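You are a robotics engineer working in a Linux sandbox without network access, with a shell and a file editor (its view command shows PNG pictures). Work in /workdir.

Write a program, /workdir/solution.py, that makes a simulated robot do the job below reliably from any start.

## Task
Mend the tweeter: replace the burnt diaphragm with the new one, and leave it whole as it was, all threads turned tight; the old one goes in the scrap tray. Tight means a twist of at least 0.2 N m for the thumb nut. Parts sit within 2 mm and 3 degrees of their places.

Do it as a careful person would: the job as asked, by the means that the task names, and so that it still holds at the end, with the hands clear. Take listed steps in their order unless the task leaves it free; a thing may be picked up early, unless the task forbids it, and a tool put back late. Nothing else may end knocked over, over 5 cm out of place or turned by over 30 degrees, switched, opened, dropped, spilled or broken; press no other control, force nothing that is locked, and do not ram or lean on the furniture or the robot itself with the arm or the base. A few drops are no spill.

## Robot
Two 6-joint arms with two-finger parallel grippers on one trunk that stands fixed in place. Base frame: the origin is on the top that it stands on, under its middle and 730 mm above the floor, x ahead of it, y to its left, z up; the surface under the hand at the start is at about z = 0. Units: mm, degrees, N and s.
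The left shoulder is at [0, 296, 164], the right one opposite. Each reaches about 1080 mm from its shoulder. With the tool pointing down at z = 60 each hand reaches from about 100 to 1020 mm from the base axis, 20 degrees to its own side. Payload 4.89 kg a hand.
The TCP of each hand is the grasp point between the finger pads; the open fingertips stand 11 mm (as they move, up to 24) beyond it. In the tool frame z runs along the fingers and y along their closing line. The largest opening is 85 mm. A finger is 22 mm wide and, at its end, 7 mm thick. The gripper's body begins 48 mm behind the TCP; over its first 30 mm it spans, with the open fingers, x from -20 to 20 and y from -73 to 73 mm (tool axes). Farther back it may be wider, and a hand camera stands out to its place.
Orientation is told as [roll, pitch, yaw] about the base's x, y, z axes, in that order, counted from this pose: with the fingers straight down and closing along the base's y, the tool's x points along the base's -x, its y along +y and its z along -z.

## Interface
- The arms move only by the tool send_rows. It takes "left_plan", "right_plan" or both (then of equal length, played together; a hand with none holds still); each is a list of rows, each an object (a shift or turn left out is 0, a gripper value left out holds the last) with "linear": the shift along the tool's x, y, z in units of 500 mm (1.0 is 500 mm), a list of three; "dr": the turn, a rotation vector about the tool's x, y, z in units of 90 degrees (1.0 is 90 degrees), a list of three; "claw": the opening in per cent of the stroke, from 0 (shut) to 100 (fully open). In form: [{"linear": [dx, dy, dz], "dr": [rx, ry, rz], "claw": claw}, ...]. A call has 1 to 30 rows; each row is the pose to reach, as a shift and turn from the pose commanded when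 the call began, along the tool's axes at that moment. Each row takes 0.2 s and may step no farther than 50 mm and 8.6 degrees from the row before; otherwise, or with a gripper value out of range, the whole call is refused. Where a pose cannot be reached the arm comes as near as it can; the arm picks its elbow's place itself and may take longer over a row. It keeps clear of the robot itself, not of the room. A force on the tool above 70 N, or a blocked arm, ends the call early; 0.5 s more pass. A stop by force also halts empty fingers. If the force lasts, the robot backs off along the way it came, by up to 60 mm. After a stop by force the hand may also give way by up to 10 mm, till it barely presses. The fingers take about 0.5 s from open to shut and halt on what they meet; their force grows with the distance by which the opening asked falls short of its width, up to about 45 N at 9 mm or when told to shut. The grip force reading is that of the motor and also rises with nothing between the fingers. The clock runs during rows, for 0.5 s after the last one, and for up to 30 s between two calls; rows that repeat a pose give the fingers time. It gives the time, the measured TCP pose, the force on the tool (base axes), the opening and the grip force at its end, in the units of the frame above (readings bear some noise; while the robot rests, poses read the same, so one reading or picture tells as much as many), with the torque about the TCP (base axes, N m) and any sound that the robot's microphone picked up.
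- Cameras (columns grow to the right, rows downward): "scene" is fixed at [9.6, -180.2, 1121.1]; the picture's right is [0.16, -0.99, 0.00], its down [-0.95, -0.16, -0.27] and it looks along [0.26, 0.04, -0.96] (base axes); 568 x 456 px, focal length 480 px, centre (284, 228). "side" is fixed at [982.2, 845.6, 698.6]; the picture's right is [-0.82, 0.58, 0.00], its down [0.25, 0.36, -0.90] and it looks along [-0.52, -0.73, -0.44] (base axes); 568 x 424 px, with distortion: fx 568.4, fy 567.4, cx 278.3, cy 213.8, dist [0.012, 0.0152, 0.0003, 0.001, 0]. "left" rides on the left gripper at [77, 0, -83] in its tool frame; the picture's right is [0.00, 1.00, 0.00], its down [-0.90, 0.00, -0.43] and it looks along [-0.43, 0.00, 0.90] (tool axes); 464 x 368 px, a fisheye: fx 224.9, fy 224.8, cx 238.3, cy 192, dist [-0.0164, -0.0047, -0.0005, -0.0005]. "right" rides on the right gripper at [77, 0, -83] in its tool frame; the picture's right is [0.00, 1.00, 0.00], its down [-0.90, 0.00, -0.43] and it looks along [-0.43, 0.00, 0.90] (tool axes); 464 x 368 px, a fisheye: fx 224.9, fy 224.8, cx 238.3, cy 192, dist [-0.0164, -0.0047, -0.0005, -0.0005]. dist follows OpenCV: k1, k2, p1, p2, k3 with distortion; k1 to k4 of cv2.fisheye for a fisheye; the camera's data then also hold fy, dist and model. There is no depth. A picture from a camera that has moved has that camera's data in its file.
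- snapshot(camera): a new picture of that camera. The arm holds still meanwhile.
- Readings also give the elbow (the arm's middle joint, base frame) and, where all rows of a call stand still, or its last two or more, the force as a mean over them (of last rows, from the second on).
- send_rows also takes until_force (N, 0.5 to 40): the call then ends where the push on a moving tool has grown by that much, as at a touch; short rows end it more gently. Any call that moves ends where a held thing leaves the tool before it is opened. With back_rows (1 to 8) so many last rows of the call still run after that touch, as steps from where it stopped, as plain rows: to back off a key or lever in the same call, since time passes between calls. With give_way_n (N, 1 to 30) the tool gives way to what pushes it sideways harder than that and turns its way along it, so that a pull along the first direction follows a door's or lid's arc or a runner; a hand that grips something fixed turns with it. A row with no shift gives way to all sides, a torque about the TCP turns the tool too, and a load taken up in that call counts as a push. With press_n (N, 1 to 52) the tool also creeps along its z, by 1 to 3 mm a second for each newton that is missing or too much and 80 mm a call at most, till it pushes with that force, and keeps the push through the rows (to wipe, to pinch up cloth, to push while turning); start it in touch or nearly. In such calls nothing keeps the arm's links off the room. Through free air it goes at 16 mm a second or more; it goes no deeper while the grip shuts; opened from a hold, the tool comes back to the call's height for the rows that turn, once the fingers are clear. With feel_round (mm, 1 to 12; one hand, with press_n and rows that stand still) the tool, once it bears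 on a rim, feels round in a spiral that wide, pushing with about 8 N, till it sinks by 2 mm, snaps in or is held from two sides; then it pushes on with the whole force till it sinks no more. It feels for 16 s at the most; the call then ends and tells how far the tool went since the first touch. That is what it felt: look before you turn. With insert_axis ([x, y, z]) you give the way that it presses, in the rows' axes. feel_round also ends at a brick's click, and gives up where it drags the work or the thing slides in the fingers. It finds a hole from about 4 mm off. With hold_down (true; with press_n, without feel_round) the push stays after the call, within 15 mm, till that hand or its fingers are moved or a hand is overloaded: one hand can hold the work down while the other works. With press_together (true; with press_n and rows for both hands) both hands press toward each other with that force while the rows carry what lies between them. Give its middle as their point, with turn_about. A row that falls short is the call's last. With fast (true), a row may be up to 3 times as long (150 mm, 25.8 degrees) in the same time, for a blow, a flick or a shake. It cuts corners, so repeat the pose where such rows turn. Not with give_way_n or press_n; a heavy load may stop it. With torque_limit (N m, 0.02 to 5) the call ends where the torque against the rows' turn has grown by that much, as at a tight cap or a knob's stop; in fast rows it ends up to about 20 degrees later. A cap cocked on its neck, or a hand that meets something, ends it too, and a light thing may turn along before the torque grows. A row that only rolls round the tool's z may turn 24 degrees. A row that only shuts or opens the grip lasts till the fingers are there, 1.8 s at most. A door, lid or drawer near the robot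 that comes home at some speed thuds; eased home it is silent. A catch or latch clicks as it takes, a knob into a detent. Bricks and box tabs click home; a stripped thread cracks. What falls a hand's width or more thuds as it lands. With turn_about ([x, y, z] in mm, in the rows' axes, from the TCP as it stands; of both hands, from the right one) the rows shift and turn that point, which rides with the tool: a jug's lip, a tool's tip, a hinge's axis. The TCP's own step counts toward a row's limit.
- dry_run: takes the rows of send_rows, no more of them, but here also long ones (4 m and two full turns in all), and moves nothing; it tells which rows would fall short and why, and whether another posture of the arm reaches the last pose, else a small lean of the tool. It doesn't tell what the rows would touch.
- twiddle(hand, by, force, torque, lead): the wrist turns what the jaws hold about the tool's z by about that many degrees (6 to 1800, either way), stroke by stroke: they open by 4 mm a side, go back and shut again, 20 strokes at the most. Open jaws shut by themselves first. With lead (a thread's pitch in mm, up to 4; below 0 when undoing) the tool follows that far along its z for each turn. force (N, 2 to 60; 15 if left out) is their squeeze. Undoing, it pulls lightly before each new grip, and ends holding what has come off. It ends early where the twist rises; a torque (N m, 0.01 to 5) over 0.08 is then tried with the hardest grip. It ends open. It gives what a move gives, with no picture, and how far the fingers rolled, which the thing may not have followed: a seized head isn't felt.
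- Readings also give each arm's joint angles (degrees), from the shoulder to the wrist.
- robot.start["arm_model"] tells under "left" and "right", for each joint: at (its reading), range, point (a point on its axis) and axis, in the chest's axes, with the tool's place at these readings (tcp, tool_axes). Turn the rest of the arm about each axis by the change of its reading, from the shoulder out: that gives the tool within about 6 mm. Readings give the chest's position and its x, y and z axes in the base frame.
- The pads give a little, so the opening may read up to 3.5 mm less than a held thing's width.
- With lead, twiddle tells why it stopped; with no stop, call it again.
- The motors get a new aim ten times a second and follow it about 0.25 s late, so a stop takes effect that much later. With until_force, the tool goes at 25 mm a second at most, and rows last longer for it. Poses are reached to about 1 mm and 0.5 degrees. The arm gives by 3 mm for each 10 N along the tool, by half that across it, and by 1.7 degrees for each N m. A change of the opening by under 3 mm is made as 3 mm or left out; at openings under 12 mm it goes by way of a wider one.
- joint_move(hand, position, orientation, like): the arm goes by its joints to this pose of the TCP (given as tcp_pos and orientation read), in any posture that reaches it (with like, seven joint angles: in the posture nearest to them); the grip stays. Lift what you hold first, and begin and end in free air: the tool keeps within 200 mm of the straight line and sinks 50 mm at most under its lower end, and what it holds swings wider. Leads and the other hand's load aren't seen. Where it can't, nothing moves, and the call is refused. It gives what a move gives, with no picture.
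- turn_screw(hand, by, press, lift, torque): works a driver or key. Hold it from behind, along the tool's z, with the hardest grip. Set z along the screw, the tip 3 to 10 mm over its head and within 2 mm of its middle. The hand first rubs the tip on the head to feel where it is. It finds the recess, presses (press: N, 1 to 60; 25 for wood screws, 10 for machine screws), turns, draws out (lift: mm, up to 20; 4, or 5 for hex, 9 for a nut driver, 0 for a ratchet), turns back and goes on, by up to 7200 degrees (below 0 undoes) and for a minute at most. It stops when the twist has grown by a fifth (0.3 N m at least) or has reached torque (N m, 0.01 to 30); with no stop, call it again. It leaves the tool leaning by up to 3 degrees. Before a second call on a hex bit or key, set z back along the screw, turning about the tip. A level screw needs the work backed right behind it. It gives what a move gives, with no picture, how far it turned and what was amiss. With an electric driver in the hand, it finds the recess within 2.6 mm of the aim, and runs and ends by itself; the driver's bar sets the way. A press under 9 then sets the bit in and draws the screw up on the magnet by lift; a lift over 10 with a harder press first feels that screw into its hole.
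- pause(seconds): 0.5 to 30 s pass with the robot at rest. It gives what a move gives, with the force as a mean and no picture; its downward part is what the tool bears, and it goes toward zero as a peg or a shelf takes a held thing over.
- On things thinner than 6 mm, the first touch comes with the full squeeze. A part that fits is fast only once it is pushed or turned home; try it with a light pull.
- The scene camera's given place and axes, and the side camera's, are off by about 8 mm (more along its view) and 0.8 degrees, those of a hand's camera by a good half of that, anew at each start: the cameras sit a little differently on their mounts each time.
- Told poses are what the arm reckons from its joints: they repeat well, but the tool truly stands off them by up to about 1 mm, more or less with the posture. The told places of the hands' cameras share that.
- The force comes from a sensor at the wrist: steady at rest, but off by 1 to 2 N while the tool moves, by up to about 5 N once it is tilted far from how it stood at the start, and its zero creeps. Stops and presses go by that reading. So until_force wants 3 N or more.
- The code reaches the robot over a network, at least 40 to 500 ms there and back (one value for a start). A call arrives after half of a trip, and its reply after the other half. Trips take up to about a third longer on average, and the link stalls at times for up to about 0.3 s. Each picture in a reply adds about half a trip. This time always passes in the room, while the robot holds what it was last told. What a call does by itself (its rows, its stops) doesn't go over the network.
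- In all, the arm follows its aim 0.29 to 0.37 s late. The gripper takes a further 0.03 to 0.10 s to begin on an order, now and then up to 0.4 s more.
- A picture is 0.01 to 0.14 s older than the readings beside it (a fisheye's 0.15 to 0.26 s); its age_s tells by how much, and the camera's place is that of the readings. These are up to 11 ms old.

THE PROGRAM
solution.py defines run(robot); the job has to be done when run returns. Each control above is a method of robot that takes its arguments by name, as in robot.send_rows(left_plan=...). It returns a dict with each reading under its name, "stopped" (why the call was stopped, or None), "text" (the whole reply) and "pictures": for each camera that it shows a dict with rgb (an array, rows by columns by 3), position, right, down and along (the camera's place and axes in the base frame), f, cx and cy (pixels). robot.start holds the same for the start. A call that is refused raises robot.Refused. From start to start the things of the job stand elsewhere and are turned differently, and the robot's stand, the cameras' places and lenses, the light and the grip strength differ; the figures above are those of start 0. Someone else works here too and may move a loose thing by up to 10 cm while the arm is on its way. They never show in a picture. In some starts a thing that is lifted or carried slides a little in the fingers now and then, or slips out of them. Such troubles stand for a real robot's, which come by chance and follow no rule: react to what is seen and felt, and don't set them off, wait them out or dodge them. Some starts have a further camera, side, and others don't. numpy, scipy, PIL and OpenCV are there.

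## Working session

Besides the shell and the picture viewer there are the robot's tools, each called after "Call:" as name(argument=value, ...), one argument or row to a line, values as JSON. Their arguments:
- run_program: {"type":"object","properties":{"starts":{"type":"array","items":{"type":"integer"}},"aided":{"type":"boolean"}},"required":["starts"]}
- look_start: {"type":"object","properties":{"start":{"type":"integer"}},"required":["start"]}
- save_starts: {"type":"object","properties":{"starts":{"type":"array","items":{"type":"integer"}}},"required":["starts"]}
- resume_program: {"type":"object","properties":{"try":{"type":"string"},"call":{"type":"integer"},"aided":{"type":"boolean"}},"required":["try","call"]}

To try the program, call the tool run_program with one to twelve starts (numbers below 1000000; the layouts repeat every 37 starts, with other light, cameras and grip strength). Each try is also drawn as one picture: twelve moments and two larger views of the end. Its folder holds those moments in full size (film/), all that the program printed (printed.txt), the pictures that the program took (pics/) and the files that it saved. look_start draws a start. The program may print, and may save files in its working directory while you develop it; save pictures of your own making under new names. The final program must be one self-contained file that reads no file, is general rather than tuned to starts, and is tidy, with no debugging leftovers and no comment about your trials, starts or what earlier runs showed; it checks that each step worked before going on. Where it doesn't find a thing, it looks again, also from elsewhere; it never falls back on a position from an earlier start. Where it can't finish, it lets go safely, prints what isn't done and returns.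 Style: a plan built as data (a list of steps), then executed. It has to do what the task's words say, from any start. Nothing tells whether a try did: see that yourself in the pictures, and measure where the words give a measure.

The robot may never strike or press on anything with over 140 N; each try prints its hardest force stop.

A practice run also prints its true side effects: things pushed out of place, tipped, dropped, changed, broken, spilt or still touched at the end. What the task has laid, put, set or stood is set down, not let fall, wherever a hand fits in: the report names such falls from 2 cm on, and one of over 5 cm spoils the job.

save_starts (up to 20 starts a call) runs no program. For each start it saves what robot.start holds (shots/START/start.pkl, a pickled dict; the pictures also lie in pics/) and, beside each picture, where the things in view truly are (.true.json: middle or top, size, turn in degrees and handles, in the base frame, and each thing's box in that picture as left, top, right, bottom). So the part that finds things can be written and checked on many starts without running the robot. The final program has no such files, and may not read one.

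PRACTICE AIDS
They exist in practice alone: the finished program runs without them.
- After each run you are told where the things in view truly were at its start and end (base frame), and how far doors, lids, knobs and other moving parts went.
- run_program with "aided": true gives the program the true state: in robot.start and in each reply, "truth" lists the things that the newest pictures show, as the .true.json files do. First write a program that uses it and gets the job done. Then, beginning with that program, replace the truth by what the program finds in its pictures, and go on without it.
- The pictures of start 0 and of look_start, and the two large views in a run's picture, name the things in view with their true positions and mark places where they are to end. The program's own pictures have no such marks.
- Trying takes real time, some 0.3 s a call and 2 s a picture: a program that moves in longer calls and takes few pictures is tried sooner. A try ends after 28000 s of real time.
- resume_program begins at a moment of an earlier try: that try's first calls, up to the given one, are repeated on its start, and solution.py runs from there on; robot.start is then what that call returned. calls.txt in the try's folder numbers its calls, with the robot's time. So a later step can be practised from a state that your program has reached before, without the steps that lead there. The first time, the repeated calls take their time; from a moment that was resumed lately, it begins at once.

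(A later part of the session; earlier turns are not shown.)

Call:
run_program(
  starts=[999,1003,1006,1008,1011,1016,1018,1022,1026,1030,1031,1035],
  aided=true,
)

```text
start 999: the program ran to its end; ended at 485 s after 297 calls; force stops 0; side effects: none; picture: runs/016_start999/film.png
truly, at the start (base frame, mm): tweeter magnet middle [210.0, -111.0, 45.0], turned -108.0 degrees; diaphragm middle [395.0, 188.0, 15.0], turned -91.0 degrees; back cover middle [210.0, -111.0, 73.0], turned -108.0 degrees; thumb nut middle [253.0, -126.0, 96.0], turned -108.0 degrees; thumb nut middle [200.0, -66.0, 96.0], turned -108.0 degrees; thumb nut middle [175.0, -142.0, 96.0], turned -108.0 degrees; scrap top [216.0, 189.0, 4.0], turned -53.0 degrees; tweeter leaflet middle [594.0, 27.0, 133.0], turned -89.0 degrees; white spares tray middle [395.0, 188.0, 8.0], turned -91.0 degrees; red band t-shirt middle [268.0, -488.0, 27.0], its own corners (two of the hem, then the upper outer ends) [[188.0, -450.0, 2.0], [296.0, -590.0, 2.0], [317.0, -529.0, 25.0], [260.0, -394.0, 1.0]], the middle of its top edge [347.0, -509.0, 2.0], 21% lying open; duster middle [411.0, -269.0, 17.0], its own corners [[500.0, -216.0, 1.0], [453.0, -267.0, 1.0], [425.0, -354.0, 2.0], [423.0, -280.0, 47.0]], 30% lying open; scrap tray middle [216.0, 189.0, 12.0], turned -53.0 degrees
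truly, at the end (base frame, mm): tweeter magnet middle [209.0, -112.0, 45.0], turned -109.0 degrees; diaphragm middle [395.0, 188.0, 15.0], turned -91.0 degrees; clamp ring middle [209.0, -112.0, 67.0], turned -109.0 degrees; back cover middle [373.0, -60.0, 25.0], turned -90.0 degrees; thumb nut middle [312.0, -212.0, 17.0], turned -99.0 degrees; thumb nut middle [304.0, -4.0, 17.0], turned -98.0 degrees; thumb nut middle [207.0, 33.0, 17.0], turned -102.0 degrees; burnt diaphragm middle [209.0, -112.0, 59.0], turned -109.0 degrees; scrap top [216.0, 189.0, 4.0], turned -53.0 degrees; white spares tray middle [395.0, 188.0, 8.0], turned -91.0 degrees; scrap tray middle [216.0, 189.0, 12.0], turned -53.0 degrees; tweeter leaflet middle [594.0, 27.0, 133.0], turned -89.0 degrees; hex key middle [65.0, 290.0, 3.0], turned -86.0 degrees
Stopped: the ring can't be found.
Not done: take out the ring; put the burnt diaphragm in the scrap tray; fit the new diaphragm; put the ring back; put the cover back; screw on nut 1; screw on nut 2; screw on nut 3; check that nut 1 is tight; check that nut 2 is tight; check that nut 3 is tight; take the hand away.

start 1003: the program ran to its end; ended at 501 s after 316 calls; force stops 0; side effects: none; picture: runs/016_start1003/film.png
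truly, at the start (base frame, mm): tweeter magnet middle [136.0, -103.0, 45.0], turned -100.0 degrees; diaphragm middle [393.0, 177.0, 15.0], turned -90.0 degrees; back cover middle [136.0, -103.0, 73.0], turned -100.0 degrees; thumb nut middle [182.0, -111.0, 96.0], turned -100.0 degrees; thumb nut middle [121.0, -60.0, 96.0], turned -100.0 degrees; thumb nut middle [107.0, -138.0, 96.0], turned -100.0 degrees; scrap top [235.0, 225.0, 4.0], turned -102.0 degrees; tweeter leaflet middle [592.0, 30.0, 133.0], turned -90.0 degrees; white spares tray middle [393.0, 177.0, 8.0], turned -90.0 degrees; red band t-shirt middle [268.0, -488.0, 27.0], its own corners (two of the hem, then the upper outer ends) [[188.0, -450.0, 2.0], [296.0, -590.0, 2.0], [317.0, -529.0, 25.0], [260.0, -394.0, 1.0]], the middle of its top edge [347.0, -509.0, 2.0], 21% lying open; duster middle [411.0, -269.0, 17.0], its own corners [[500.0, -216.0, 1.0], [453.0, -267.0, 1.0], [425.0, -354.0, 2.0], [423.0, -280.0, 47.0]], 30% lying open
truly, at the end (base frame, mm): tweeter magnet middle [136.0, -103.0, 45.0], turned -101.0 degrees; diaphragm middle [393.0, 177.0, 15.0], turned -90.0 degrees; clamp ring middle [136.0, -103.0, 67.0], turned -101.0 degrees; back cover middle [304.0, -148.0, 25.0], turned -90.0 degrees; thumb nut middle [264.0, -12.0, 17.0], turned 175.0 degrees; thumb nut middle [211.0, 20.0, 17.0], turned -100.0 degrees; thumb nut middle [240.0, -204.0, 17.0], turned 175.0 degrees; burnt diaphragm middle [136.0, -103.0, 59.0], turned -101.0 degrees; scrap top [235.0, 225.0, 4.0], turned -102.0 degrees; white spares tray middle [393.0, 177.0, 8.0], turned -90.0 degrees; scrap tray middle [235.0, 225.0, 12.0], turned -102.0 degrees; tweeter leaflet middle [592.0, 30.0, 133.0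], turned -90.0 degrees; hex key middle [65.0, 290.0, 3.0], turned -86.0 degrees
Stopped: the ring can't be found.
Not done: take out the ring; put the burnt diaphragm in the scrap tray; fit the new diaphragm; put the ring back; put the cover back; screw on nut 1; screw on nut 2; screw on nut 3; check that nut 1 is tight; check that nut 2 is tight; check that nut 3 is tight; take the hand away.

start 1006: the program ran to its end; ended at 376 s after 207 calls; force stops 0; side effects: none; picture: runs/016_start1006/film.png
truly, at the start (base frame, mm): tweeter magnet middle [167.0, -193.0, 45.0], turned -148.0 degrees; diaphragm middle [395.0, 163.0, 15.0], turned -91.0 degrees; back cover middle [167.0, -193.0, 73.0], turned -148.0 degrees; thumb nut middle [191.0, -232.0, 96.0], turned -148.0 degrees; thumb nut middle [189.0, -152.0, 96.0], turned -148.0 degrees; thumb nut middle [121.0, -194.0, 96.0], turned -148.0 degrees; scrap top [202.0, 216.0, 4.0], turned -93.0 degrees; tweeter leaflet middle [594.0, 30.0, 133.0], turned -90.0 degrees; red band t-shirt middle [268.0, -488.0, 27.0], its own corners (two of the hem, then the upper outer ends) [[188.0, -450.0, 2.0], [296.0, -590.0, 2.0], [317.0, -529.0, 25.0], [260.0, -394.0, 1.0]], the middle of its top edge [347.0, -509.0, 2.0], 21% lying open; duster middle [411.0, -269.0, 17.0], its own corners [[500.0, -216.0, 1.0], [453.0, -267.0, 1.0], [425.0, -354.0, 2.0], [423.0, -280.0, 47.0]], 30% lying open; white spares tray middle [395.0, 163.0, 8.0], turned -91.0 degrees
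truly, at the end (base frame, mm): tweeter magnet middle [167.0, -193.0, 45.0], turned -148.0 degrees; diaphragm middle [395.0, 163.0, 15.0], turned -91.0 degrees; back cover middle [167.0, -193.0, 73.0], turned -148.0 degrees; thumb nut middle [191.0, -232.0, 96.0], turned -148.0 degrees; thumb nut middle [257.0, -80.0, 17.0], turned -45.0 degrees; thumb nut middle [120.0, -76.0, 17.0], turned -42.0 degrees; scrap top [202.0, 216.0, 4.0], turned -93.0 degrees; string wax stick middle [-35.0, 110.0, 28.0], turned 163.0 degrees; scrap tray middle [202.0, 216.0, 12.0], turned -93.0 degrees; duster middle [411.0, -269.0, 17.0], its own corners [[500.0, -216.0, 1.0], [453.0, -267.0, 1.0], [425.0, -354.0, 2.0], [423.0, -280.0, 47.0]], 30% lying open; hex key middle [65.0, 290.0, 3.0], turned -86.0 degrees; white spares tray middle [395.0, 163.0, 8.0], turned -91.0 degrees
Stopped: the fingers don't have the nut 2.
Not done: take off nut 2; take off nut 3; take off the cover; take out the ring; put the burnt diaphragm in the scrap tray; fit the new diaphragm; put the ring back; put the cover back; screw on nut 1; screw on nut 2; screw on nut 3; check that nut 1 is tight; check that nut 2 is tight; check that nut 3 is tight; take the hand away.

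start 1008: the program ran to its end; ended at 545 s after 341 calls; force stops 0; side effects: none; picture: runs/016_start1008/film.png
truly, at the start (base frame, mm): tweeter magnet middle [147.0, -18.0, 45.0], turned -57.0 degrees; diaphragm middle [397.0, 165.0, 15.0], turned -95.0 degrees; back cover middle [147.0, -18.0, 73.0], turned -57.0 degrees; thumb nut middle [186.0, 7.0, 96.0], turned -57.0 degrees; thumb nut middle [106.0, 3.0, 96.0], turned -57.0 degrees; thumb nut middle [150.0, -64.0, 96.0], turned -57.0 degrees; scrap top [193.0, 206.0, 4.0], turned -102.0 degrees; tweeter leaflet middle [594.0, 30.0, 133.0], turned -90.0 degrees; duster middle [411.0, -269.0, 17.0], its own corners [[501.0, -216.0, 1.0], [453.0, -267.0, 1.0], [425.0, -354.0, 2.0], [424.0, -280.0, 47.0]], 30% lying open; white spares tray middle [397.0, 165.0, 8.0], turned -95.0 degrees
truly, at the end (base frame, mm): tweeter magnet middle [147.0, -18.0, 45.0], turned -57.0 degrees; diaphragm middle [397.0, 165.0, 15.0], turned -95.0 degrees; clamp ring middle [147.0, -18.0, 67.0], turned -57.0 degrees; back cover middle [321.0, 28.0, 25.0], turned -30.0 degrees; thumb nut middle [248.0, -119.0, 17.0], turned -149.0 degrees; thumb nut middle [167.0, -160.0, 17.0], turned -155.0 degrees; thumb nut middle [252.0, 84.0, 17.0], turned -146.0 degrees; burnt diaphragm middle [147.0, -18.0, 59.0], turned -57.0 degrees; scrap top [193.0, 206.0, 4.0], turned -102.0 degrees; white spares tray middle [397.0, 165.0, 8.0], turned -95.0 degrees; scrap tray middle [193.0, 206.0, 12.0], turned -102.0 degrees; tweeter leaflet middle [594.0, 30.0, 133.0], turned -90.0 degrees; hex key middle [65.0, 290.0, 3.0], turned -86.0 degrees
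Stopped: the ring can't be found.
Not done: take out the ring; put the burnt diaphragm in the scrap tray; fit the new diaphragm; put the ring back; put the cover back; screw on nut 1; screw on nut 2; screw on nut 3; check that nut 1 is tight; check that nut 2 is tight; check that nut 3 is tight; take the hand away.

start 1011: the program ran to its end; ended at 483 s after 292 calls; force stops 0; side effects: none; picture: runs/016_start1011/film.png
truly, at the start (base frame, mm): tweeter magnet middle [201.0, 25.0, 45.0], turned -92.0 degrees; diaphragm middle [398.0, 192.0, 15.0], turned -91.0 degrees; back cover middle [201.0, 25.0, 73.0], turned -92.0 degrees; thumb nut middle [247.0, 23.0, 96.0], turned -92.0 degrees; thumb nut middle [180.0, 65.0, 96.0], turned -92.0 degrees; thumb nut middle [177.0, -14.0, 96.0], turned -92.0 degrees; scrap top [178.0, 185.0, 4.0], turned -81.0 degrees; tweeter leaflet middle [588.0, 42.0, 133.0], turned -91.0 degrees; white spares tray middle [398.0, 192.0, 8.0], turned -91.0 degrees; duster middle [411.0, -269.0, 17.0], its own corners [[501.0, -216.0, 1.0], [453.0, -267.0, 1.0], [425.0, -354.0, 2.0], [424.0, -280.0, 47.0]], 30% lying open
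truly, at the end (base frame, mm): tweeter magnet middle [202.0, 24.0, 45.0], turned -92.0 degrees; diaphragm middle [398.0, 192.0, 15.0], turned -91.0 degrees; clamp ring middle [202.0, 24.0, 67.0], turned -92.0 degrees; back cover middle [343.0, -55.0, 25.0], turned -90.0 degrees; thumb nut middle [212.0, -124.0, 17.0], turned 170.0 degrees; thumb nut middle [156.0, -111.0, 17.0], turned 174.0 degrees; thumb nut middle [268.0, -104.0, 17.0], turned 172.0 degrees; burnt diaphragm middle [202.0, 24.0, 59.0], turned -92.0 degrees; scrap top [178.0, 185.0, 4.0], turned -81.0 degrees; white spares tray middle [398.0, 192.0, 8.0], turned -91.0 degrees; scrap tray middle [178.0, 185.0, 12.0], turned -81.0 degrees; tweeter leaflet middle [588.0, 42.0, 133.0], turned -91.0 degrees; hex key middle [65.0, 290.0, 3.0], turned -86.0 degrees
Stopped: the ring can't be found.
Not done: take out the ring; put the burnt diaphragm in the scrap tray; fit the new diaphragm; put the ring back; put the cover back; screw on nut 1; screw on nut 2; screw on nut 3; check that nut 1 is tight; check that nut 2 is tight; check that nut 3 is tight; take the hand away.

start 1016: the program ran to its end; ended at 463 s after 264 calls; force stops 0; side effects: none; picture: runs/016_start1016/film.png
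truly, at the start (base frame, mm): tweeter magnet middle [396.0, -37.0, 45.0], turned -109.0 degrees; diaphragm middle [398.0, 162.0, 15.0], turned -87.0 degrees; back cover middle [396.0, -37.0, 73.0], turned -109.0 degrees; thumb nut middle [440.0, -52.0, 96.0], turned -109.0 degrees; thumb nut middle [387.0, 8.0, 96.0], turned -109.0 degrees; thumb nut middle [361.0, -67.0, 96.0], turned -109.0 degrees; scrap top [206.0, 169.0, 4.0], turned -68.0 degrees; tweeter leaflet middle [590.0, 43.0, 133.0], turned -90.0 degrees; white spares tray middle [398.0, 162.0, 8.0], turned -87.0 degrees; duster middle [411.0, -269.0, 17.0], its own corners [[500.0, -216.0, 1.0], [453.0, -267.0, 1.0], [425.0, -354.0, 2.0], [423.0, -280.0, 47.0]], 30% lying open; scrap tray middle [206.0, 169.0, 12.0], turned -68.0 degrees
truly, at the end (base frame, mm): tweeter magnet middle [397.0, -36.0, 45.0], turned -109.0 degrees; diaphragm middle [398.0, 162.0, 15.0], turned -87.0 degrees; back cover middle [397.0, -36.0, 73.0], turned -109.0 degrees; thumb nut middle [274.0, 59.0, 17.0], turned 20.0 degrees; thumb nut middle [325.0, -161.0, 17.0], turned -5.0 degrees; thumb nut middle [270.0, -100.0, 17.0], turned -6.0 degrees; scrap top [206.0, 169.0, 4.0], turned -68.0 degrees; scrap tray middle [206.0, 169.0, 12.0], turned -68.0 degrees; white spares tray middle [398.0, 162.0, 8.0], turned -87.0 degrees; tweeter leaflet middle [590.0, 43.0, 133.0], turned -90.0 degrees; string wax stick middle [-35.0, 110.0, 28.0], turned 163.0 degrees; hex key middle [65.0, 290.0, 3.0], turned -86.0 degrees; duster middle [411.0, -269.0, 17.0], its own corners [[500.0, -216.0, 1.0], [453.0, -267.0, 1.0], [425.0, -354.0, 2.0], [423.0, -280.0, 47.0]], 30% lying open
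Stopped: the fingers don't have the nut 3.
Not done: take off nut 3; take off the cover; take out the ring; put the burnt diaphragm in the scrap tray; fit the new diaphragm; put the ring back; put the cover back; screw on nut 1; screw on nut 2; screw on nut 3; check that nut 1 is tight; check that nut 2 is tight; check that nut 3 is tight; take the hand away.

start 1018: the program ran to its end; ended at 1491 s after 961 calls; force stops 0; side effects: none; picture: runs/016_start1018/film.png
truly, at the start (base frame, mm): tweeter magnet middle [195.0, -229.0, 45.0], turned -163.0 degrees; diaphragm middle [398.0, 160.0, 15.0], turned -89.0 degrees; back cover middle [195.0, -229.0, 73.0], turned -163.0 degrees; thumb nut middle [208.0, -273.0, 96.0], turned -163.0 degrees; thumb nut middle [226.0, -196.0, 96.0], turned -163.0 degrees; thumb nut middle [150.0, -219.0, 96.0], turned -163.0 degrees; scrap top [204.0, 175.0, 4.0], turned -78.0 degrees; tweeter leaflet middle [584.0, 31.0, 133.0], turned -91.0 degrees; duster middle [411.0, -269.0, 17.0], its own corners [[501.0, -216.0, 1.0], [453.0, -267.0, 1.0], [425.0, -354.0, 2.0], [424.0, -280.0, 47.0]], 30% lying open; red band t-shirt middle [268.0, -487.0, 27.0], its own corners (two of the hem, then the upper outer ends) [[188.0, -450.0, 2.0], [296.0, -590.0, 2.0], [317.0, -529.0, 25.0], [260.0, -394.0, 1.0]], the middle of its top edge [347.0, -508.0, 2.0], 21% lying open; white spares tray middle [398.0, 160.0, 8.0], turned -89.0 degrees
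truly, at the end (base frame, mm): tweeter magnet middle [196.0, -231.0, 45.0], turned -163.0 degrees; diaphragm middle [196.0, -231.0, 59.0], turned -102.0 degrees; back cover middle [197.0, -231.0, 73.0], turned -163.0 degrees; thumb nut middle [210.0, -275.0, 96.0], turned -102.0 degrees; thumb nut middle [227.0, -197.0, 96.0], turned -131.0 degrees; thumb nut middle [151.0, -220.0, 96.0], turned -132.0 degrees; burnt diaphragm middle [204.0, 175.0, 15.0], turned -149.0 degrees; scrap top [204.0, 175.0, 4.0], turned -78.0 degrees; duster middle [411.0, -269.0, 17.0], its own corners [[501.0, -216.0, 1.0], [453.0, -267.0, 1.0], [425.0, -354.0, 2.0], [424.0, -280.0, 47.0]], 30% lying open; red band t-shirt middle [268.0, -487.0, 27.0], its own corners (two of the hem, then the upper outer ends) [[188.0, -450.0, 2.0], [296.0, -590.0, 2.0], [317.0, -529.0, 25.0], [260.0, -394.0, 1.0]], the middle of its top edge [347.0, -508.0, 2.0], 21% lying open

start 1022: the program ran to its end; ended at 491 s after 298 calls; force stops 0; side effects: none; picture: runs/016_start1022/film.png
truly, at the start (base frame, mm): tweeter magnet middle [294.0, -123.0, 45.0], turned -97.0 degrees; diaphragm middle [402.0, 199.0, 15.0], turned -79.0 degrees; back cover middle [294.0, -123.0, 73.0], turned -97.0 degrees; thumb nut middle [339.0, -129.0, 96.0], turned -97.0 degrees; thumb nut middle [276.0, -81.0, 96.0], turned -97.0 degrees; thumb nut middle [266.0, -160.0, 96.0], turned -97.0 degrees; scrap top [206.0, 171.0, 4.0], turned -119.0 degrees; tweeter leaflet middle [594.0, 30.0, 133.0], turned -90.0 degrees; red band t-shirt middle [268.0, -487.0, 27.0], its own corners (two of the hem, then the upper outer ends) [[188.0, -450.0, 2.0], [296.0, -590.0, 2.0], [317.0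, -529.0, 25.0], [260.0, -394.0, 1.0]], the middle of its top edge [347.0, -508.0, 2.0], 21% lying open; duster middle [411.0, -269.0, 17.0], its own corners [[501.0, -216.0, 1.0], [453.0, -267.0, 1.0], [425.0, -354.0, 2.0], [424.0, -280.0, 47.0]], 30% lying open; white spares tray middle [402.0, 199.0, 8.0], turned -79.0 degrees
truly, at the end (base frame, mm): tweeter magnet middle [294.0, -124.0, 45.0], turned -98.0 degrees; diaphragm middle [402.0, 199.0, 15.0], turned -79.0 degrees; clamp ring middle [294.0, -124.0, 67.0], turned -98.0 degrees; back cover middle [419.0, -28.0, 25.0], turned -90.0 degrees; thumb nut middle [152.0, -143.0, 17.0], turned 8.0 degrees; thumb nut middle [340.0, 12.0, 17.0], turned 6.0 degrees; thumb nut middle [248.0, 13.0, 17.0], turned 6.0 degrees; burnt diaphragm middle [294.0, -124.0, 59.0], turned -98.0 degrees; scrap top [206.0, 171.0, 4.0], turned -119.0 degrees; white spares tray middle [402.0, 199.0, 8.0], turned -79.0 degrees; scrap tray middle [206.0, 171.0, 12.0], turned -119.0 degrees; tweeter leaflet middle [626.0, 35.0, 133.0], turned -85.0 degrees; hex key middle [65.0, 290.0, 3.0], turned -86.0 degrees
Stopped: the ring can't be found.
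Not done: take out the ring; put the burnt diaphragm in the scrap tray; fit the new diaphragm; put the ring back; put the cover back; screw on nut 1; screw on nut 2; screw on nut 3; check that nut 1 is tight; check that nut 2 is tight; check that nut 3 is tight; take the hand away.

start 1026: the program ran to its end; ended at 479 s after 292 calls; force stops 0; side effects: none; picture: runs/016_start1026/film.png
truly, at the start (base frame, mm): tweeter magnet middle [349.0, -60.0, 45.0], turned -136.0 degrees; diaphragm middle [405.0, 160.0, 15.0], turned -90.0 degrees; back cover middle [349.0, -60.0, 73.0], turned -136.0 degrees; thumb nut middle [380.0, -93.0, 96.0], turned -136.0 degrees; thumb nut middle [362.0, -16.0, 96.0], turned -136.0 degrees; thumb nut middle [304.0, -71.0, 96.0], turned -136.0 degrees; scrap top [256.0, 227.0, 4.0], turned -93.0 degrees; tweeter leaflet middle [582.0, 41.0, 133.0], turned -90.0 degrees; white spares tray middle [405.0, 160.0, 8.0], turned -90.0 degrees; duster middle [411.0, -269.0, 17.0], its own corners [[500.0, -216.0, 1.0], [453.0, -267.0, 1.0], [425.0, -354.0, 2.0], [423.0, -280.0, 47.0]], 30% lying open; scrap tray middle [256.0, 227.0, 12.0], turned -93.0 degrees
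truly, at the end (base frame, mm): tweeter magnet middle [349.0, -60.0, 45.0], turned -136.0 degrees; diaphragm middle [405.0, 160.0, 15.0], turned -90.0 degrees; clamp ring middle [349.0, -60.0, 67.0], turned -136.0 degrees; back cover middle [260.0, 52.0, 25.0], turned -149.0 degrees; thumb nut middle [208.0, -87.0, 17.0], turned -33.0 degrees; thumb nut middle [236.0, -148.0, 17.0], turned -36.0 degrees; thumb nut middle [284.0, -188.0, 17.0], turned -34.0 degrees; burnt diaphragm middle [349.0, -60.0, 59.0], turned -136.0 degrees; scrap top [256.0, 227.0, 4.0], turned -93.0 degrees; scrap tray middle [256.0, 227.0, 12.0], turned -93.0 degrees; white spares tray middle [405.0, 160.0, 8.0], turned -90.0 degrees; tweeter leaflet middle [582.0, 41.0, 133.0], turned -90.0 degrees; hex key middle [65.0, 290.0, 3.0], turned -86.0 degrees
Stopped: the ring can't be found.
Not done: take out the ring; put the burnt diaphragm in the scrap tray; fit the new diaphragm; put the ring back; put the cover back; screw on nut 1; screw on nut 2; screw on nut 3; check that nut 1 is tight; check that nut 2 is tight; check that nut 3 is tight; take the hand away.

start 1030: the program ran to its end; ended at 513 s after 296 calls; force stops 0; side effects: none; picture: runs/016_start1030/film.png
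truly, at the start (base frame, mm): tweeter magnet middle [147.0, -154.0, 45.0], turned -123.0 degrees; diaphragm middle [410.0, 153.0, 15.0], turned -86.0 degrees; back cover middle [147.0, -154.0, 73.0], turned -123.0 degrees; thumb nut middle [186.0, -179.0, 96.0], turned -123.0 degrees; thumb nut middle [150.0, -108.0, 96.0], turned -123.0 degrees; thumb nut middle [106.0, -175.0, 96.0], turned -123.0 degrees; scrap top [208.0, 113.0, 4.0], turned -81.0 degrees; tweeter leaflet middle [594.0, 30.0, 133.0], turned -90.0 degrees; duster middle [411.0, -269.0, 17.0], its own corners [[501.0, -216.0, 1.0], [453.0, -267.0, 1.0], [425.0, -354.0, 2.0], [424.0, -280.0, 47.0]], 30% lying open; red band t-shirt middle [268.0, -487.0, 27.0], its own corners (two of the hem, then the upper outer ends) [[188.0, -450.0, 2.0], [296.0, -590.0, 2.0], [317.0, -529.0, 25.0], [260.0, -394.0, 1.0]], the middle of its top edge [347.0, -508.0, 2.0], 21% lying open; white spares tray middle [410.0, 153.0, 8.0], turned -86.0 degrees
truly, at the end (base frame, mm): tweeter magnet middle [148.0, -154.0, 45.0], turned -123.0 degrees; diaphragm middle [410.0, 153.0, 15.0], turned -86.0 degrees; clamp ring middle [148.0, -154.0, 67.0], turned -123.0 degrees; back cover middle [316.0, -104.0, 25.0], turned -150.0 degrees; thumb nut middle [213.0, -4.0, 17.0], turned -113.0 degrees; thumb nut middle [249.0, -52.0, 17.0], turned 146.0 degrees; thumb nut middle [277.0, -241.0, 17.0], turned -113.0 degrees; burnt diaphragm middle [148.0, -154.0, 59.0], turned -123.0 degrees; scrap top [208.0, 113.0, 4.0], turned -81.0 degrees; white spares tray middle [410.0, 153.0, 8.0], turned -86.0 degrees; scrap tray middle [208.0, 113.0, 12.0], turned -81.0 degrees; tweeter leaflet middle [594.0, 30.0, 133.0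], turned -90.0 degrees; hex key middle [65.0, 290.0, 3.0], turned -86.0 degrees
Stopped: the ring can't be found.
Not done: take out the ring; put the burnt diaphragm in the scrap tray; fit the new diaphragm; put the ring back; put the cover back; screw on nut 1; screw on nut 2; screw on nut 3; check that nut 1 is tight; check that nut 2 is tight; check that nut 3 is tight; take the hand away.

start 1031: the program ran to its end; ended at 515 s after 318 calls; force stops 0; side effects: none; picture: runs/016_start1031/film.png
truly, at the start (base frame, mm): tweeter magnet middle [118.0, -114.0, 45.0], turned -95.0 degrees; diaphragm middle [405.0, 182.0, 15.0], turned -90.0 degrees; back cover middle [118.0, -114.0, 73.0], turned -95.0 degrees; thumb nut middle [163.0, -118.0, 96.0], turned -95.0 degrees; thumb nut middle [98.0, -73.0, 96.0], turned -95.0 degrees; thumb nut middle [91.0, -152.0, 96.0], turned -95.0 degrees; scrap top [241.0, 39.0, 4.0], turned -177.0 degrees; tweeter leaflet middle [594.0, 30.0, 133.0], turned -90.0 degrees; white spares tray middle [405.0, 182.0, 8.0], turned -90.0 degrees; red band t-shirt middle [268.0, -488.0, 27.0], its own corners (two of the hem, then the upper outer ends) [[188.0, -450.0, 2.0], [296.0, -590.0, 2.0], [317.0, -529.0, 25.0], [260.0, -394.0, 1.0]], the middle of its top edge [347.0, -509.0, 2.0], 21% lying open; duster middle [411.0, -269.0, 17.0], its own corners [[500.0, -216.0, 1.0], [453.0, -267.0, 1.0], [425.0, -354.0, 2.0], [423.0, -280.0, 47.0]], 30% lying open; scrap tray middle [241.0, 39.0, 12.0], turned -177.0 degrees
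truly, at the end (base frame, mm): tweeter magnet middle [117.0, -115.0, 45.0], turned -95.0 degrees; diaphragm middle [405.0, 182.0, 15.0], turned -90.0 degrees; clamp ring middle [117.0, -115.0, 67.0], turned -95.0 degrees; back cover middle [365.0, -124.0, 25.0], turned -90.0 degrees; thumb nut middle [292.0, -76.0, 17.0], turned -97.0 degrees; thumb nut middle [244.0, -207.0, 17.0], turned -97.0 degrees; thumb nut middle [289.0, -164.0, 17.0], turned -101.0 degrees; burnt diaphragm middle [117.0, -115.0, 59.0], turned -95.0 degrees; scrap top [241.0, 39.0, 4.0], turned -177.0 degrees; white spares tray middle [405.0, 182.0, 8.0], turned -90.0 degrees; scrap tray middle [241.0, 39.0, 12.0], turned -177.0 degrees; tweeter leaflet middle [594.0, 30.0, 133.0], turned -90.0 degrees; hex key middle [65.0, 290.0, 3.0], turned -86.0 degrees
Stopped: the ring can't be found.
Not done: take out the ring; put the burnt diaphragm in the scrap tray; fit the new diaphragm; put the ring back; put the cover back; screw on nut 1; screw on nut 2; screw on nut 3; check that nut 1 is tight; check that nut 2 is tight; check that nut 3 is tight; take the hand away.

start 1035: the program ran to its end; ended at 465 s after 292 calls; force stops 0; side effects: none; picture: runs/016_start1035/film.png
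truly, at the start (base frame, mm): tweeter magnet middle [335.0, -28.0, 45.0], turned -65.0 degrees; diaphragm middle [408.0, 166.0, 15.0], turned -90.0 degrees; back cover middle [335.0, -28.0, 73.0], turned -65.0 degrees; thumb nut middle [377.0, -9.0, 96.0], turned -65.0 degrees; thumb nut middle [297.0, -2.0, 96.0], turned -65.0 degrees; thumb nut middle [331.0, -74.0, 96.0], turned -65.0 degrees; scrap top [237.0, 160.0, 4.0], turned -71.0 degrees; tweeter leaflet middle [594.0, 30.0, 133.0], turned -90.0 degrees; duster middle [411.0, -269.0, 17.0], its own corners [[500.0, -216.0, 1.0], [453.0, -267.0, 1.0], [425.0, -354.0, 2.0], [423.0, -280.0, 47.0]], 30% lying open; white spares tray middle [408.0, 166.0, 8.0], turned -90.0 degrees; scrap tray middle [237.0, 160.0, 12.0], turned -71.0 degrees
truly, at the end (base frame, mm): tweeter magnet middle [335.0, -29.0, 45.0], turned -65.0 degrees; diaphragm middle [408.0, 166.0, 15.0], turned -90.0 degrees; clamp ring middle [335.0, -29.0, 67.0], turned -65.0 degrees; back cover middle [247.0, -204.0, 25.0], turned -94.0 degrees; thumb nut middle [325.0, -171.0, 17.0], turned -57.0 degrees; thumb nut middle [225.0, -120.0, 17.0], turned -59.0 degrees; thumb nut middle [437.0, -131.0, 17.0], turned -56.0 degrees; burnt diaphragm middle [335.0, -29.0, 59.0], turned -65.0 degrees; scrap top [237.0, 160.0, 4.0], turned -71.0 degrees; white spares tray middle [408.0, 166.0, 8.0], turned -90.0 degrees; scrap tray middle [237.0, 160.0, 12.0], turned -71.0 degrees; tweeter leaflet middle [594.0, 30.0, 133.0], turned -90.0 degrees; hex key middle [65.0, 290.0, 3.0], turned -86.0 degrees
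Stopped: the ring can't be found.
Not done: take out the ring; put the burnt diaphragm in the scrap tray; fit the new diaphragm; put the ring back; put the cover back; screw on nut 1; screw on nut 2; screw on nut 3; check that nut 1 is tight; check that nut 2 is tight; check that nut 3 is tight; take the hand away.
```

```bash
cd /workdir; cut -c1-230 runs/016_start1022/log.txt | sed -n 1,110p
```

```text
   0    0.0     0  ===== swing_left_arm_aside middle None studs None
   3   10.0    15  ===== survey middle None studs None
   6   14.7    25    truth magne[294,-123,45]/-97/0 diaph[402,199,15]/-79/0 cover[294,-123,73]/-97/0 nut[339,-129,96]/-97/0 nut[276,-81,96]/-97/0 nut[266,-160,96]/-97/0
   6   14.7    25    white_balance [0.92 1.   1.03]
   8   16.4    29    truth magne[294,-123,45]/-97/0 diaph[402,199,15]/-79/0 cover[294,-123,73]/-97/0 nut[339,-129,96]/-97/0 nut[276,-81,96]/-97/0 nut[266,-160,96]/-97/0
   8   16.4    29    find light 5.6 base 48 score 0.90 [ 293.81 -115.89] [  23.81 -115.89]
   8   16.4    29    find blue 20 base 4.0 score 0.72 [399.21 198.12] [129.21 198.12]
  10   18.7    34    truth magne[294,-123,45]/-97/0 diaph[402,199,15]/-79/0 cover[294,-123,73]/-97/0 nut[339,-129,96]/-97/0 nut[276,-81,96]/-97/0 nut[266,-160,96]/-97/0
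  10   18.7    34    find light 5.6 base 48 score 0.77 [ 297.29 -111.03] [  27.29 -111.03]
  10   18.7    35    find blue 20 base 4.0 score 0.84 [400.56 200.35] [130.56 200.35]
  10   18.7    35  locate(cover)
  12   21.5    40      truth magne[294,-123,45]/-97/0 diaph[402,199,15]/-79/0 cover[294,-123,73]/-97/0 nut[339,-129,96]/-97/0 nut[276,-81,96]/-97/0 nut[266,-160,96]/-97/0
  12   21.5    40      find light 5.6 base 48 score 0.86 [ 298.01 -117.99] [ 0.72 -6.96]
  14   22.8    44      truth magne[294,-123,45]/-97/0 diaph[402,199,15]/-79/0 cover[294,-123,73]/-97/0 nut[339,-129,96]/-97/0 nut[276,-81,96]/-97/0 nut[266,-160,96]/-97/0
  14   22.8    44      find light 5.6 base 48 score 0.84 [ 298.54 -118.72] [ 0.53 -0.73]
  14   22.8    44  ===== calibrate middle None studs None
  14   22.8    44  locate(cover)
  16   24.0    48      truth magne[294,-123,45]/-97/0 diaph[402,199,15]/-79/0 cover[294,-123,73]/-97/0 nut[339,-129,96]/-97/0 nut[276,-81,96]/-97/0 nut[266,-160,96]/-97/0
  16   24.0    48      find light 5.6 base 48 score 0.85 [ 298.34 -118.48] [-0.2   0.24]
  19   25.6    51    truth magne[294,-123,45]/-97/0 diaph[402,199,15]/-79/0 cover[294,-123,73]/-97/0 nut[339,-129,96]/-97/0 nut[276,-81,96]/-97/0 nut[266,-160,96]/-97/0
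  19   25.6    51    find light 5.6 base 48 score 0.92 [ 297.68 -118.23] [-0.66  0.25]
  22   27.3    56    truth magne[294,-123,45]/-97/0 diaph[402,199,15]/-79/0 cover[294,-123,73]/-97/0 nut[339,-129,96]/-97/0 nut[276,-81,96]/-97/0 nut[266,-160,96]/-97/0 stick[-35,110,28]/163/0
  22   27.3    56    find light 5.6 base 48 score 0.85 [ 296.75 -114.27] [-1.58  4.21]
  25   29.2    60    truth magne[294,-123,45]/-97/0 diaph[402,199,15]/-79/0 cover[294,-123,73]/-97/0 nut[339,-129,96]/-97/0 nut[276,-81,96]/-97/0 nut[266,-160,96]/-97/0
  25   29.2    60    find light 5.6 base 48 score 0.47 None None
  28   30.7    63    truth magne[294,-123,45]/-97/0 diaph[402,199,15]/-79/0 cover[294,-123,73]/-97/0 nut[339,-129,96]/-97/0 nut[276,-81,96]/-97/0 nut[266,-160,96]/-97/0
  28   30.7    63    find light 5.6 base 48 score 0.83 [ 298.28 -118.52] [-0.06 -0.04]
  31   32.7    69    truth magne[294,-123,45]/-97/0 diaph[402,199,15]/-79/0 cover[294,-123,73]/-97/0 nut[339,-129,96]/-97/0 nut[276,-81,96]/-97/0 nut[266,-160,96]/-97/0 stick[-35,110,28]/163/0
  31   32.7    69    find light 5.6 base 48 score 0.81 [ 295.77 -118.82] [-2.57 -0.34]
  34   36.0    76    truth magne[294,-123,45]/-97/0 diaph[402,199,15]/-79/0 cover[294,-123,73]/-97/0 nut[339,-129,96]/-97/0 nut[276,-81,96]/-97/0 nut[266,-160,96]/-97/0 stick[-35,110,28]/163/0
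  34   36.0    76    find light 5.6 base 48 score 0.63 None None
  38   42.3    88    truth magne[294,-123,45]/-97/0 diaph[402,199,15]/-79/0 cover[294,-123,73]/-97/0 nut[339,-129,96]/-97/0 nut[276,-81,96]/-97/0 nut[266,-160,96]/-97/0 stick[-35,110,28]/163/0
  38   42.3    88    find light 5.6 base 48 score 0.78 [ 289.65 -121.22] [-8.69 -2.74]
  41   45.2    94    truth magne[294,-123,45]/-97/0 diaph[402,199,15]/-79/0 cover[294,-123,73]/-97/0 nut[339,-129,96]/-97/0 nut[276,-81,96]/-97/0 nut[266,-160,96]/-97/0 stick[-35,110,28]/163/0
  41   45.2    94    find light 5.6 base 48 score 0.63 None None
  44   47.9   100    truth magne[294,-123,45]/-97/0 diaph[402,199,15]/-79/0 cover[294,-123,73]/-97/0 nut[339,-129,96]/-97/0 nut[276,-81,96]/-97/0 nut[266,-160,96]/-97/0
  44   47.9   100    find light 5.6 base 48 score 0.74 [ 289.2  -120.49] [-9.14 -2.01]
  44   47.9   100    fit_mount [[ -4.74  -0.88 -10.96  -0.38  -0.26  -0.13] [ 293.83 -124.  ]]
  44   47.9   100    nut_direction 112.89
  46   50.6   105    truth magne[294,-123,45]/-97/0 diaph[402,199,15]/-79/0 cover[294,-123,73]/-97/0 nut[339,-129,96]/-97/0 nut[276,-81,96]/-97/0 nut[266,-160,96]/-97/0
  46   50.6   105  ===== remove nut 1 middle [ 293.83 -124.  ] studs 112.89061539522181
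  46   50.6   105  unscrew(nut 1)
  46   50.6   105    locate_tweeter()
  46   50.6   105      locate(cover)
  48   51.9   108          truth magne[294,-123,45]/-97/0 diaph[402,199,15]/-79/0 cover[294,-123,73]/-97/0 nut[339,-129,96]/-97/0 nut[276,-81,96]/-97/0 nut[266,-160,96]/-97/0
  48   51.9   108          find light 5.6 base 48 score 0.97 [ 293.89 -123.92] [0.06 0.08]
  48   51.9   108        nut_direction 112.88
  49   53.1   110    grip(39) -> None P[375.9, -119.4, 170.7] O[-0.1, 0.2, 0.1] F[0.39, -0.61, -0.64] T[0.06, 0.05, 0.0] w39.3 gf0
  50   53.1   111      dry right hand would fall short: row 27 (row 27: joint 6 at its end (1 is at the shoulder); short by 1.0 mm and 34.0 degrees; another posture of the arm reaches the last pose)
  50   53.1   111    free_yaws([276.00 -81.55 123]) -> [-132.80 171.70] P[375.9, -119.4, 170.7] O[-0.1, 0.2, 0.1] F[0.39, -0.61, -0.64] T[0.06, 0.05, 0.0] w39.3 gf0
  50   53.1   111    reach_for(nut 1, -132.80)
  51   54.1   113      grip(39) -> None P[375.8, -119.4, 170.7] O[-0.1, 0.2, 0.1] F[0.39, -0.61, -0.64] T[0.07, 0.08, 0.01] w39.3 gf0
  56   64.3   127      settle([276.   -81.55], 143.00, -132.80) -> None P[276.1, -81.5, 142.7] O[-0.1, 0.5, -132.8] F[0.9, -0.1, -0.1] T[0.02, 0.12, 0.01] w39.3 gf0
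  57   66.6   130      lower(123, 3, 5) -> False P[276.2, -80.9, 123.5] O[-0.1, -0.2, -132.8] F[-0.1, -0.5, -0.3] T[0.06, -0.04, 0.03] w39.3 gf0
  58   67.7   132    rest() -> None P[276.2, -80.9, 123.6] O[-0.1, -0.2, -132.8] F[-0.16, -0.48, -0.4] T[0.06, -0.02, 0.03] w39.3 gf0
  59   68.8   137    grip(16.00) -> None P[275.9, -80.7, 123.7] O[-0.2, -0.2, -132.8] F[-1.23, 0.44, 0.12] T[0.12, -0.08, 0.12] w25.7 gf35
  60   72.1   154    roll(171.70, 124.45) -> False P[275.7, -80.9, 124.7] O[-0.1, -0.1, 171.6] F[-0.3, 4.1, -0.5] T[0.0, 0.06, -0.01] w25.7 gf34
  61   74.1   161    grip(35) -> None P[275.7, -80.8, 124.7] O[0.0, -0.1, 171.8] F[0.21, -0.25, -0.5] T[0.02, 0.04, 0.02] w35.2 gf0
  62   77.4   167    roll(-132.80, 124.45) -> False P[275.9, -81.4, 123.6] O[-0.1, -0.5, -132.6] F[-0.1, -0.1, -0.3] T[0.01, -0.05, 0.0] w35.2 gf0
  63   78.6   171    grip(16.00) -> None P[275.6, -80.9, 123.8] O[-0.2, -0.4, -132.7] F[-1.09, 1.39, 0.39] T[0.02, 0.01, 0.01] w26.0 gf35
  64   81.9   185    roll(171.70, 125.29) -> False P[275.3, -80.7, 124.8] O[-0.1, -0.1, 171.8] F[-1.7, 3.2, -2.5] T[0.21, 0.09, 0.0] w26.0 gf35
  65   83.5   188    grip(35) -> None P[275.3, -80.7, 124.8] O[-0.1, -0.1, 172.0] F[0.44, -0.12, -0.66] T[0.0, 0.01, 0.02] w35.5 gf0
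  66   86.9   193    roll(-132.80, 125.29) -> False P[276.5, -81.6, 125.6] O[-0.1, -0.2, -133.0] F[0.5, 0.4, 0.1] T[-0.07, 0.07, -0.01] w35.5 gf0
  67   88.1   196    grip(16.00) -> None P[276.0, -80.8, 125.8] O[-0.2, -0.1, -133.2] F[-1.15, 2.26, 0.11] T[0.07, 0.03, 0.0] w25.7 gf38
  68   91.4   211    roll(171.70, 126.14) -> False P[275.8, -81.0, 126.7] O[-0.1, 0.0, 171.4] F[0.5, 0.1, -1.0] T[0.04, -0.09, -0.03] w25.7 gf37
  69   92.5   215    grip(35) -> None P[275.8, -81.6, 125.7] O[0.0, 0.0, 172.0] F[0.39, -0.14, -0.56] T[-0.03, 0.07, 0.02] w35.2 gf0
  70   95.9   219    roll(-132.80, 126.14) -> False P[275.8, -81.6, 126.4] O[-0.2, -0.1, -132.8] F[0.0, -0.2, -0.6] T[-0.01, -0.03, 0.01] w35.2 gf0
  71   97.0   222    grip(16.00) -> None P[275.4, -81.3, 126.5] O[-0.3, -0.1, -132.8] F[-0.95, 1.13, -0.16] T[0.03, 0.03, 0.02] w26.0 gf35
  72  100.4   239    roll(171.70, 126.98) -> False P[275.4, -81.0, 127.4] O[0.0, -0.1, 171.6] F[0.5, 3.4, -0.8] T[0.09, 0.09, -0.02] w26.0 gf35
  73  101.5   242    grip(35) -> None P[276.6, -81.8, 127.3] O[0.2, 0.0, 171.7] F[0.46, 0.61, -0.73] T[0.03, 0.04, -0.01] w35.5 gf0
  74  104.9   246    roll(-132.80, 126.98) -> False P[276.4, -81.8, 127.1] O[-0.1, -0.1, -133.1] F[0.2, 0.0, -0.8] T[0.01, 0.02, 0.01] w35.5 gf0
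  75  106.0   250    grip(16.00) -> None P[276.0, -81.0, 127.3] O[-0.3, -0.1, -133.1] F[-1.13, 1.78, -0.24] T[0.06, 0.08, -0.01] w25.7 gf38
  76  109.4   267    roll(171.70, 127.83) -> False P[275.7, -81.0, 128.0] O[0.0, -0.1, 171.7] F[0.1, -1.0, 2.3] T[0.17, 0.05, 0.0] w25.7 gf38
  77  110.5   270    grip(35) -> None P[276.1, -81.7, 126.9] O[0.0, -0.1, 171.9] F[0.27, -0.37, 0.23] T[0.0, 0.06, 0.01] w35.2 gf0
  78  113.9   274    roll(-132.80, 127.83) -> False P[275.9, -81.6, 128.4] O[-0.2, -0.1, -133.0] F[0.5, -0.2, -0.7] T[0.0, 0.04, -0.01] w35.2 gf0
  79  115.0   277    grip(16.00) -> None P[275.5, -81.1, 128.6] O[0.0, -0.4, -133.0] F[-0.61, 1.08, -0.05] T[0.17, 0.07, -0.01] w26.0 gf34
  80  118.4   289    roll(171.70, 128.68) -> False P[275.6, -80.9, 129.4] O[-0.1, 0.0, 171.9] F[-0.9, 2.3, 2.1] T[-0.03, -0.06, 0.0] w26.0 gf35
  81  119.5   293    grip(35) -> None P[276.1, -81.0, 128.2] O[0.3, 0.0, 171.9] F[-0.02, 0.16, 0.3] T[0.05, 0.05, -0.01] w35.5 gf0
  82  122.8   298    roll(-132.80, 128.68) -> False P[276.1, -81.4, 129.0] O[0.1, -0.2, -133.1] F[0.2, 0.2, -0.3] T[-0.03, 0.01, -0.01] w35.5 gf0
  83  124.7   304    grip(16.00) -> None P[275.8, -81.0, 129.2] O[-0.1, -0.2, -132.7] F[-0.49, 0.64, 0.28] T[0.01, 0.03, -0.02] w25.7 gf42
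  84  128.0   320    roll(171.70, 129.52) -> False P[275.7, -80.8, 129.9] O[0.0, 0.0, 171.7] F[-0.7, -1.2, 2.7] T[0.08, 0.04, 0.0] w25.7 gf43
  85  129.2   323    grip(35) -> None P[275.8, -80.8, 128.6] O[0.0, 0.0, 171.3] F[0.05, -0.55, 0.18] T[0.08, -0.01, 0.01] w35.2 gf0
  86  132.5   328    roll(-132.80, 129.52) -> False P[275.9, -81.0, 129.9] O[-0.1, -0.2, -132.6] F[0.3, 0.1, -0.4] T[-0.02, 0.03, 0.0] w35.2 gf0
  87  133.6   334    grip(16.00) -> None P[275.9, -81.0, 130.1] O[0.0, -0.2, -132.7] F[0.5, -0.28, -0.01] T[0.01, 0.02, -0.01] w25.7 gf34
  88  137.0   347    roll(171.70, 130.10) -> False P[276.0, -81.1, 130.2] O[0.1, 0.0, 171.7] F[-0.1, 0.2, -0.2] T[-0.06, -0.04, 0.02] w25.7 gf34
  89  138.0   351    roll(171.70, 132.40) -> False P[275.9, -81.3, 131.7] O[0.1, 0.0, 171.7] F[0.2, 0.4, -0.6] T[-0.07, 0.0, 0.0] w25.7 gf35
  90  139.1   354    rest() -> None P[275.9, -81.2, 131.7] O[0.1, 0.0, 171.7] F[0.11, 0.43, -0.52] T[-0.06, 0.0, 0.0] w25.7 gf35
  90  139.1   354    on_thread(-0.40) -> False P[275.9, -81.2, 131.7] O[0.1, 0.0, 171.7] F[0.11, 0.43, -0.52] T[-0.06, 0.0, 0.0] w25.7 gf35
  92  142.4   363  lift(nut 1) -> None P[275.7, -81.4, 170.1] O[0.1, 0.0, 171.7] F[0.5, 0.0, -1.0] T[-0.01, 0.05, -0.02] w25.7 gf35
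  93  142.4   365      truth magne[294,-124,45]/-97/0 diaph[402,199,15]/-79/0 cover[294,-124,73]/-97/0 nut[339,-129,96]/-97/0 nut[276,-82,142]/178/0 nut[266,-160,96]/-97/0 stick[-35,110,28]/163/0
  93  142.4   365  park(nut 1)
  93  142.4   365    free_spot(nut 1) -> [340.  12.] P[275.7, -81.4, 170.1] O[0.1, 0.0, 171.7] F[0.5, 0.0, -1.0] T[-0.01, 0.05, -0.02] w25.7 gf35
  96  148.8   381      truth magne[294,-124,45]/-97/0 diaph[402,199,15]/-79/0 cover[294,-124,73]/-97/0 nut[339,-129,96]/-97/0 nut[422,16,142]/7/0 nut[266,-160,96]/-97/0
  96  148.8   381    set_down(nut 1, [340.  12.], 0)
  99  155.1   393      lower(49, 3, 4) -> False P[340.1, 12.6, 49.0] O[0.3, 0.1, -0.3] F[0.3, 0.0, -0.5] T[-0.01, 0.03, 0.01] w25.7 gf34
 100  157.0   397        ! stopped in row 7 (right hand): the force on the tool changed by as much as was asked; the commanded pose now lies on the row's line, as far along as the tool got
 100  157.0   397      lower(38, 1, 3) -> True P[340.0, 12.5, 44.7] O[-0.2, 0.1, -0.3] F[-0.1, -0.2, 0.5] T[0.02, -0.02, 0.01] w25.7 gf34
 101  158.1   399      grip(35) -> None P[340.0, 12.5, 44.6] O[-0.2, 0.1, -0.3] F[0.11, -0.13, 0.21] T[0.04, -0.01, 0.01] w35.5 gf0
 102  159.7   401  locate(nut 1)
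 105  162.8   406      truth magne[294,-124,45]/-97/0 diaph[402,199,15]/-79/0 cover[294,-124,73]/-97/0 nut[339,-129,96]/-97/0 nut[340,12,17]/6/0 nut[266,-160,96]/-97/0
 105  162.8   406      find not_mat 12.5 base 0 score 0.99 [339.96  11.72] [ 0.03 -0.63]
 105  162.8   406  ===== remove nut 2 middle [ 293.89 -123.92] studs 112.89061539522181
 105  162.8   406  unscrew(nut 2)
 105  162.8   406    locate_tweeter()
 105  162.8   406      locate(cover)
 107  164.6   409          truth magne[294,-124,45]/-97/0 diaph[402,199,15]/-79/0 cover[294,-124,73]/-97/0 nut[339,-129,96]/-97/0 nut[340,12,17]/6/0 nut[266,-160,96]/-97/0
 107  164.6   409          find light 5.6 base 48 score 0.97 [ 293.99 -124.03] [ 0.1 -0.1]
 107  164.6   409        nut_direction 112.75
 108  166.4   411    grip(39) -> None P[375.6, -118.8, 169.5] O[-0.1, -0.1, -0.3] F[0.37, 0.05, -0.03] T[-0.02, 0.06, 0.0] w39.6 gf0
 109  166.4   412      dry right hand would fall short: row 27 (row 27: joint 6 at its end (1 is at the shoulder); short by 2.0 mm and 23.0 degrees; another posture of the arm reaches the last pose)
```

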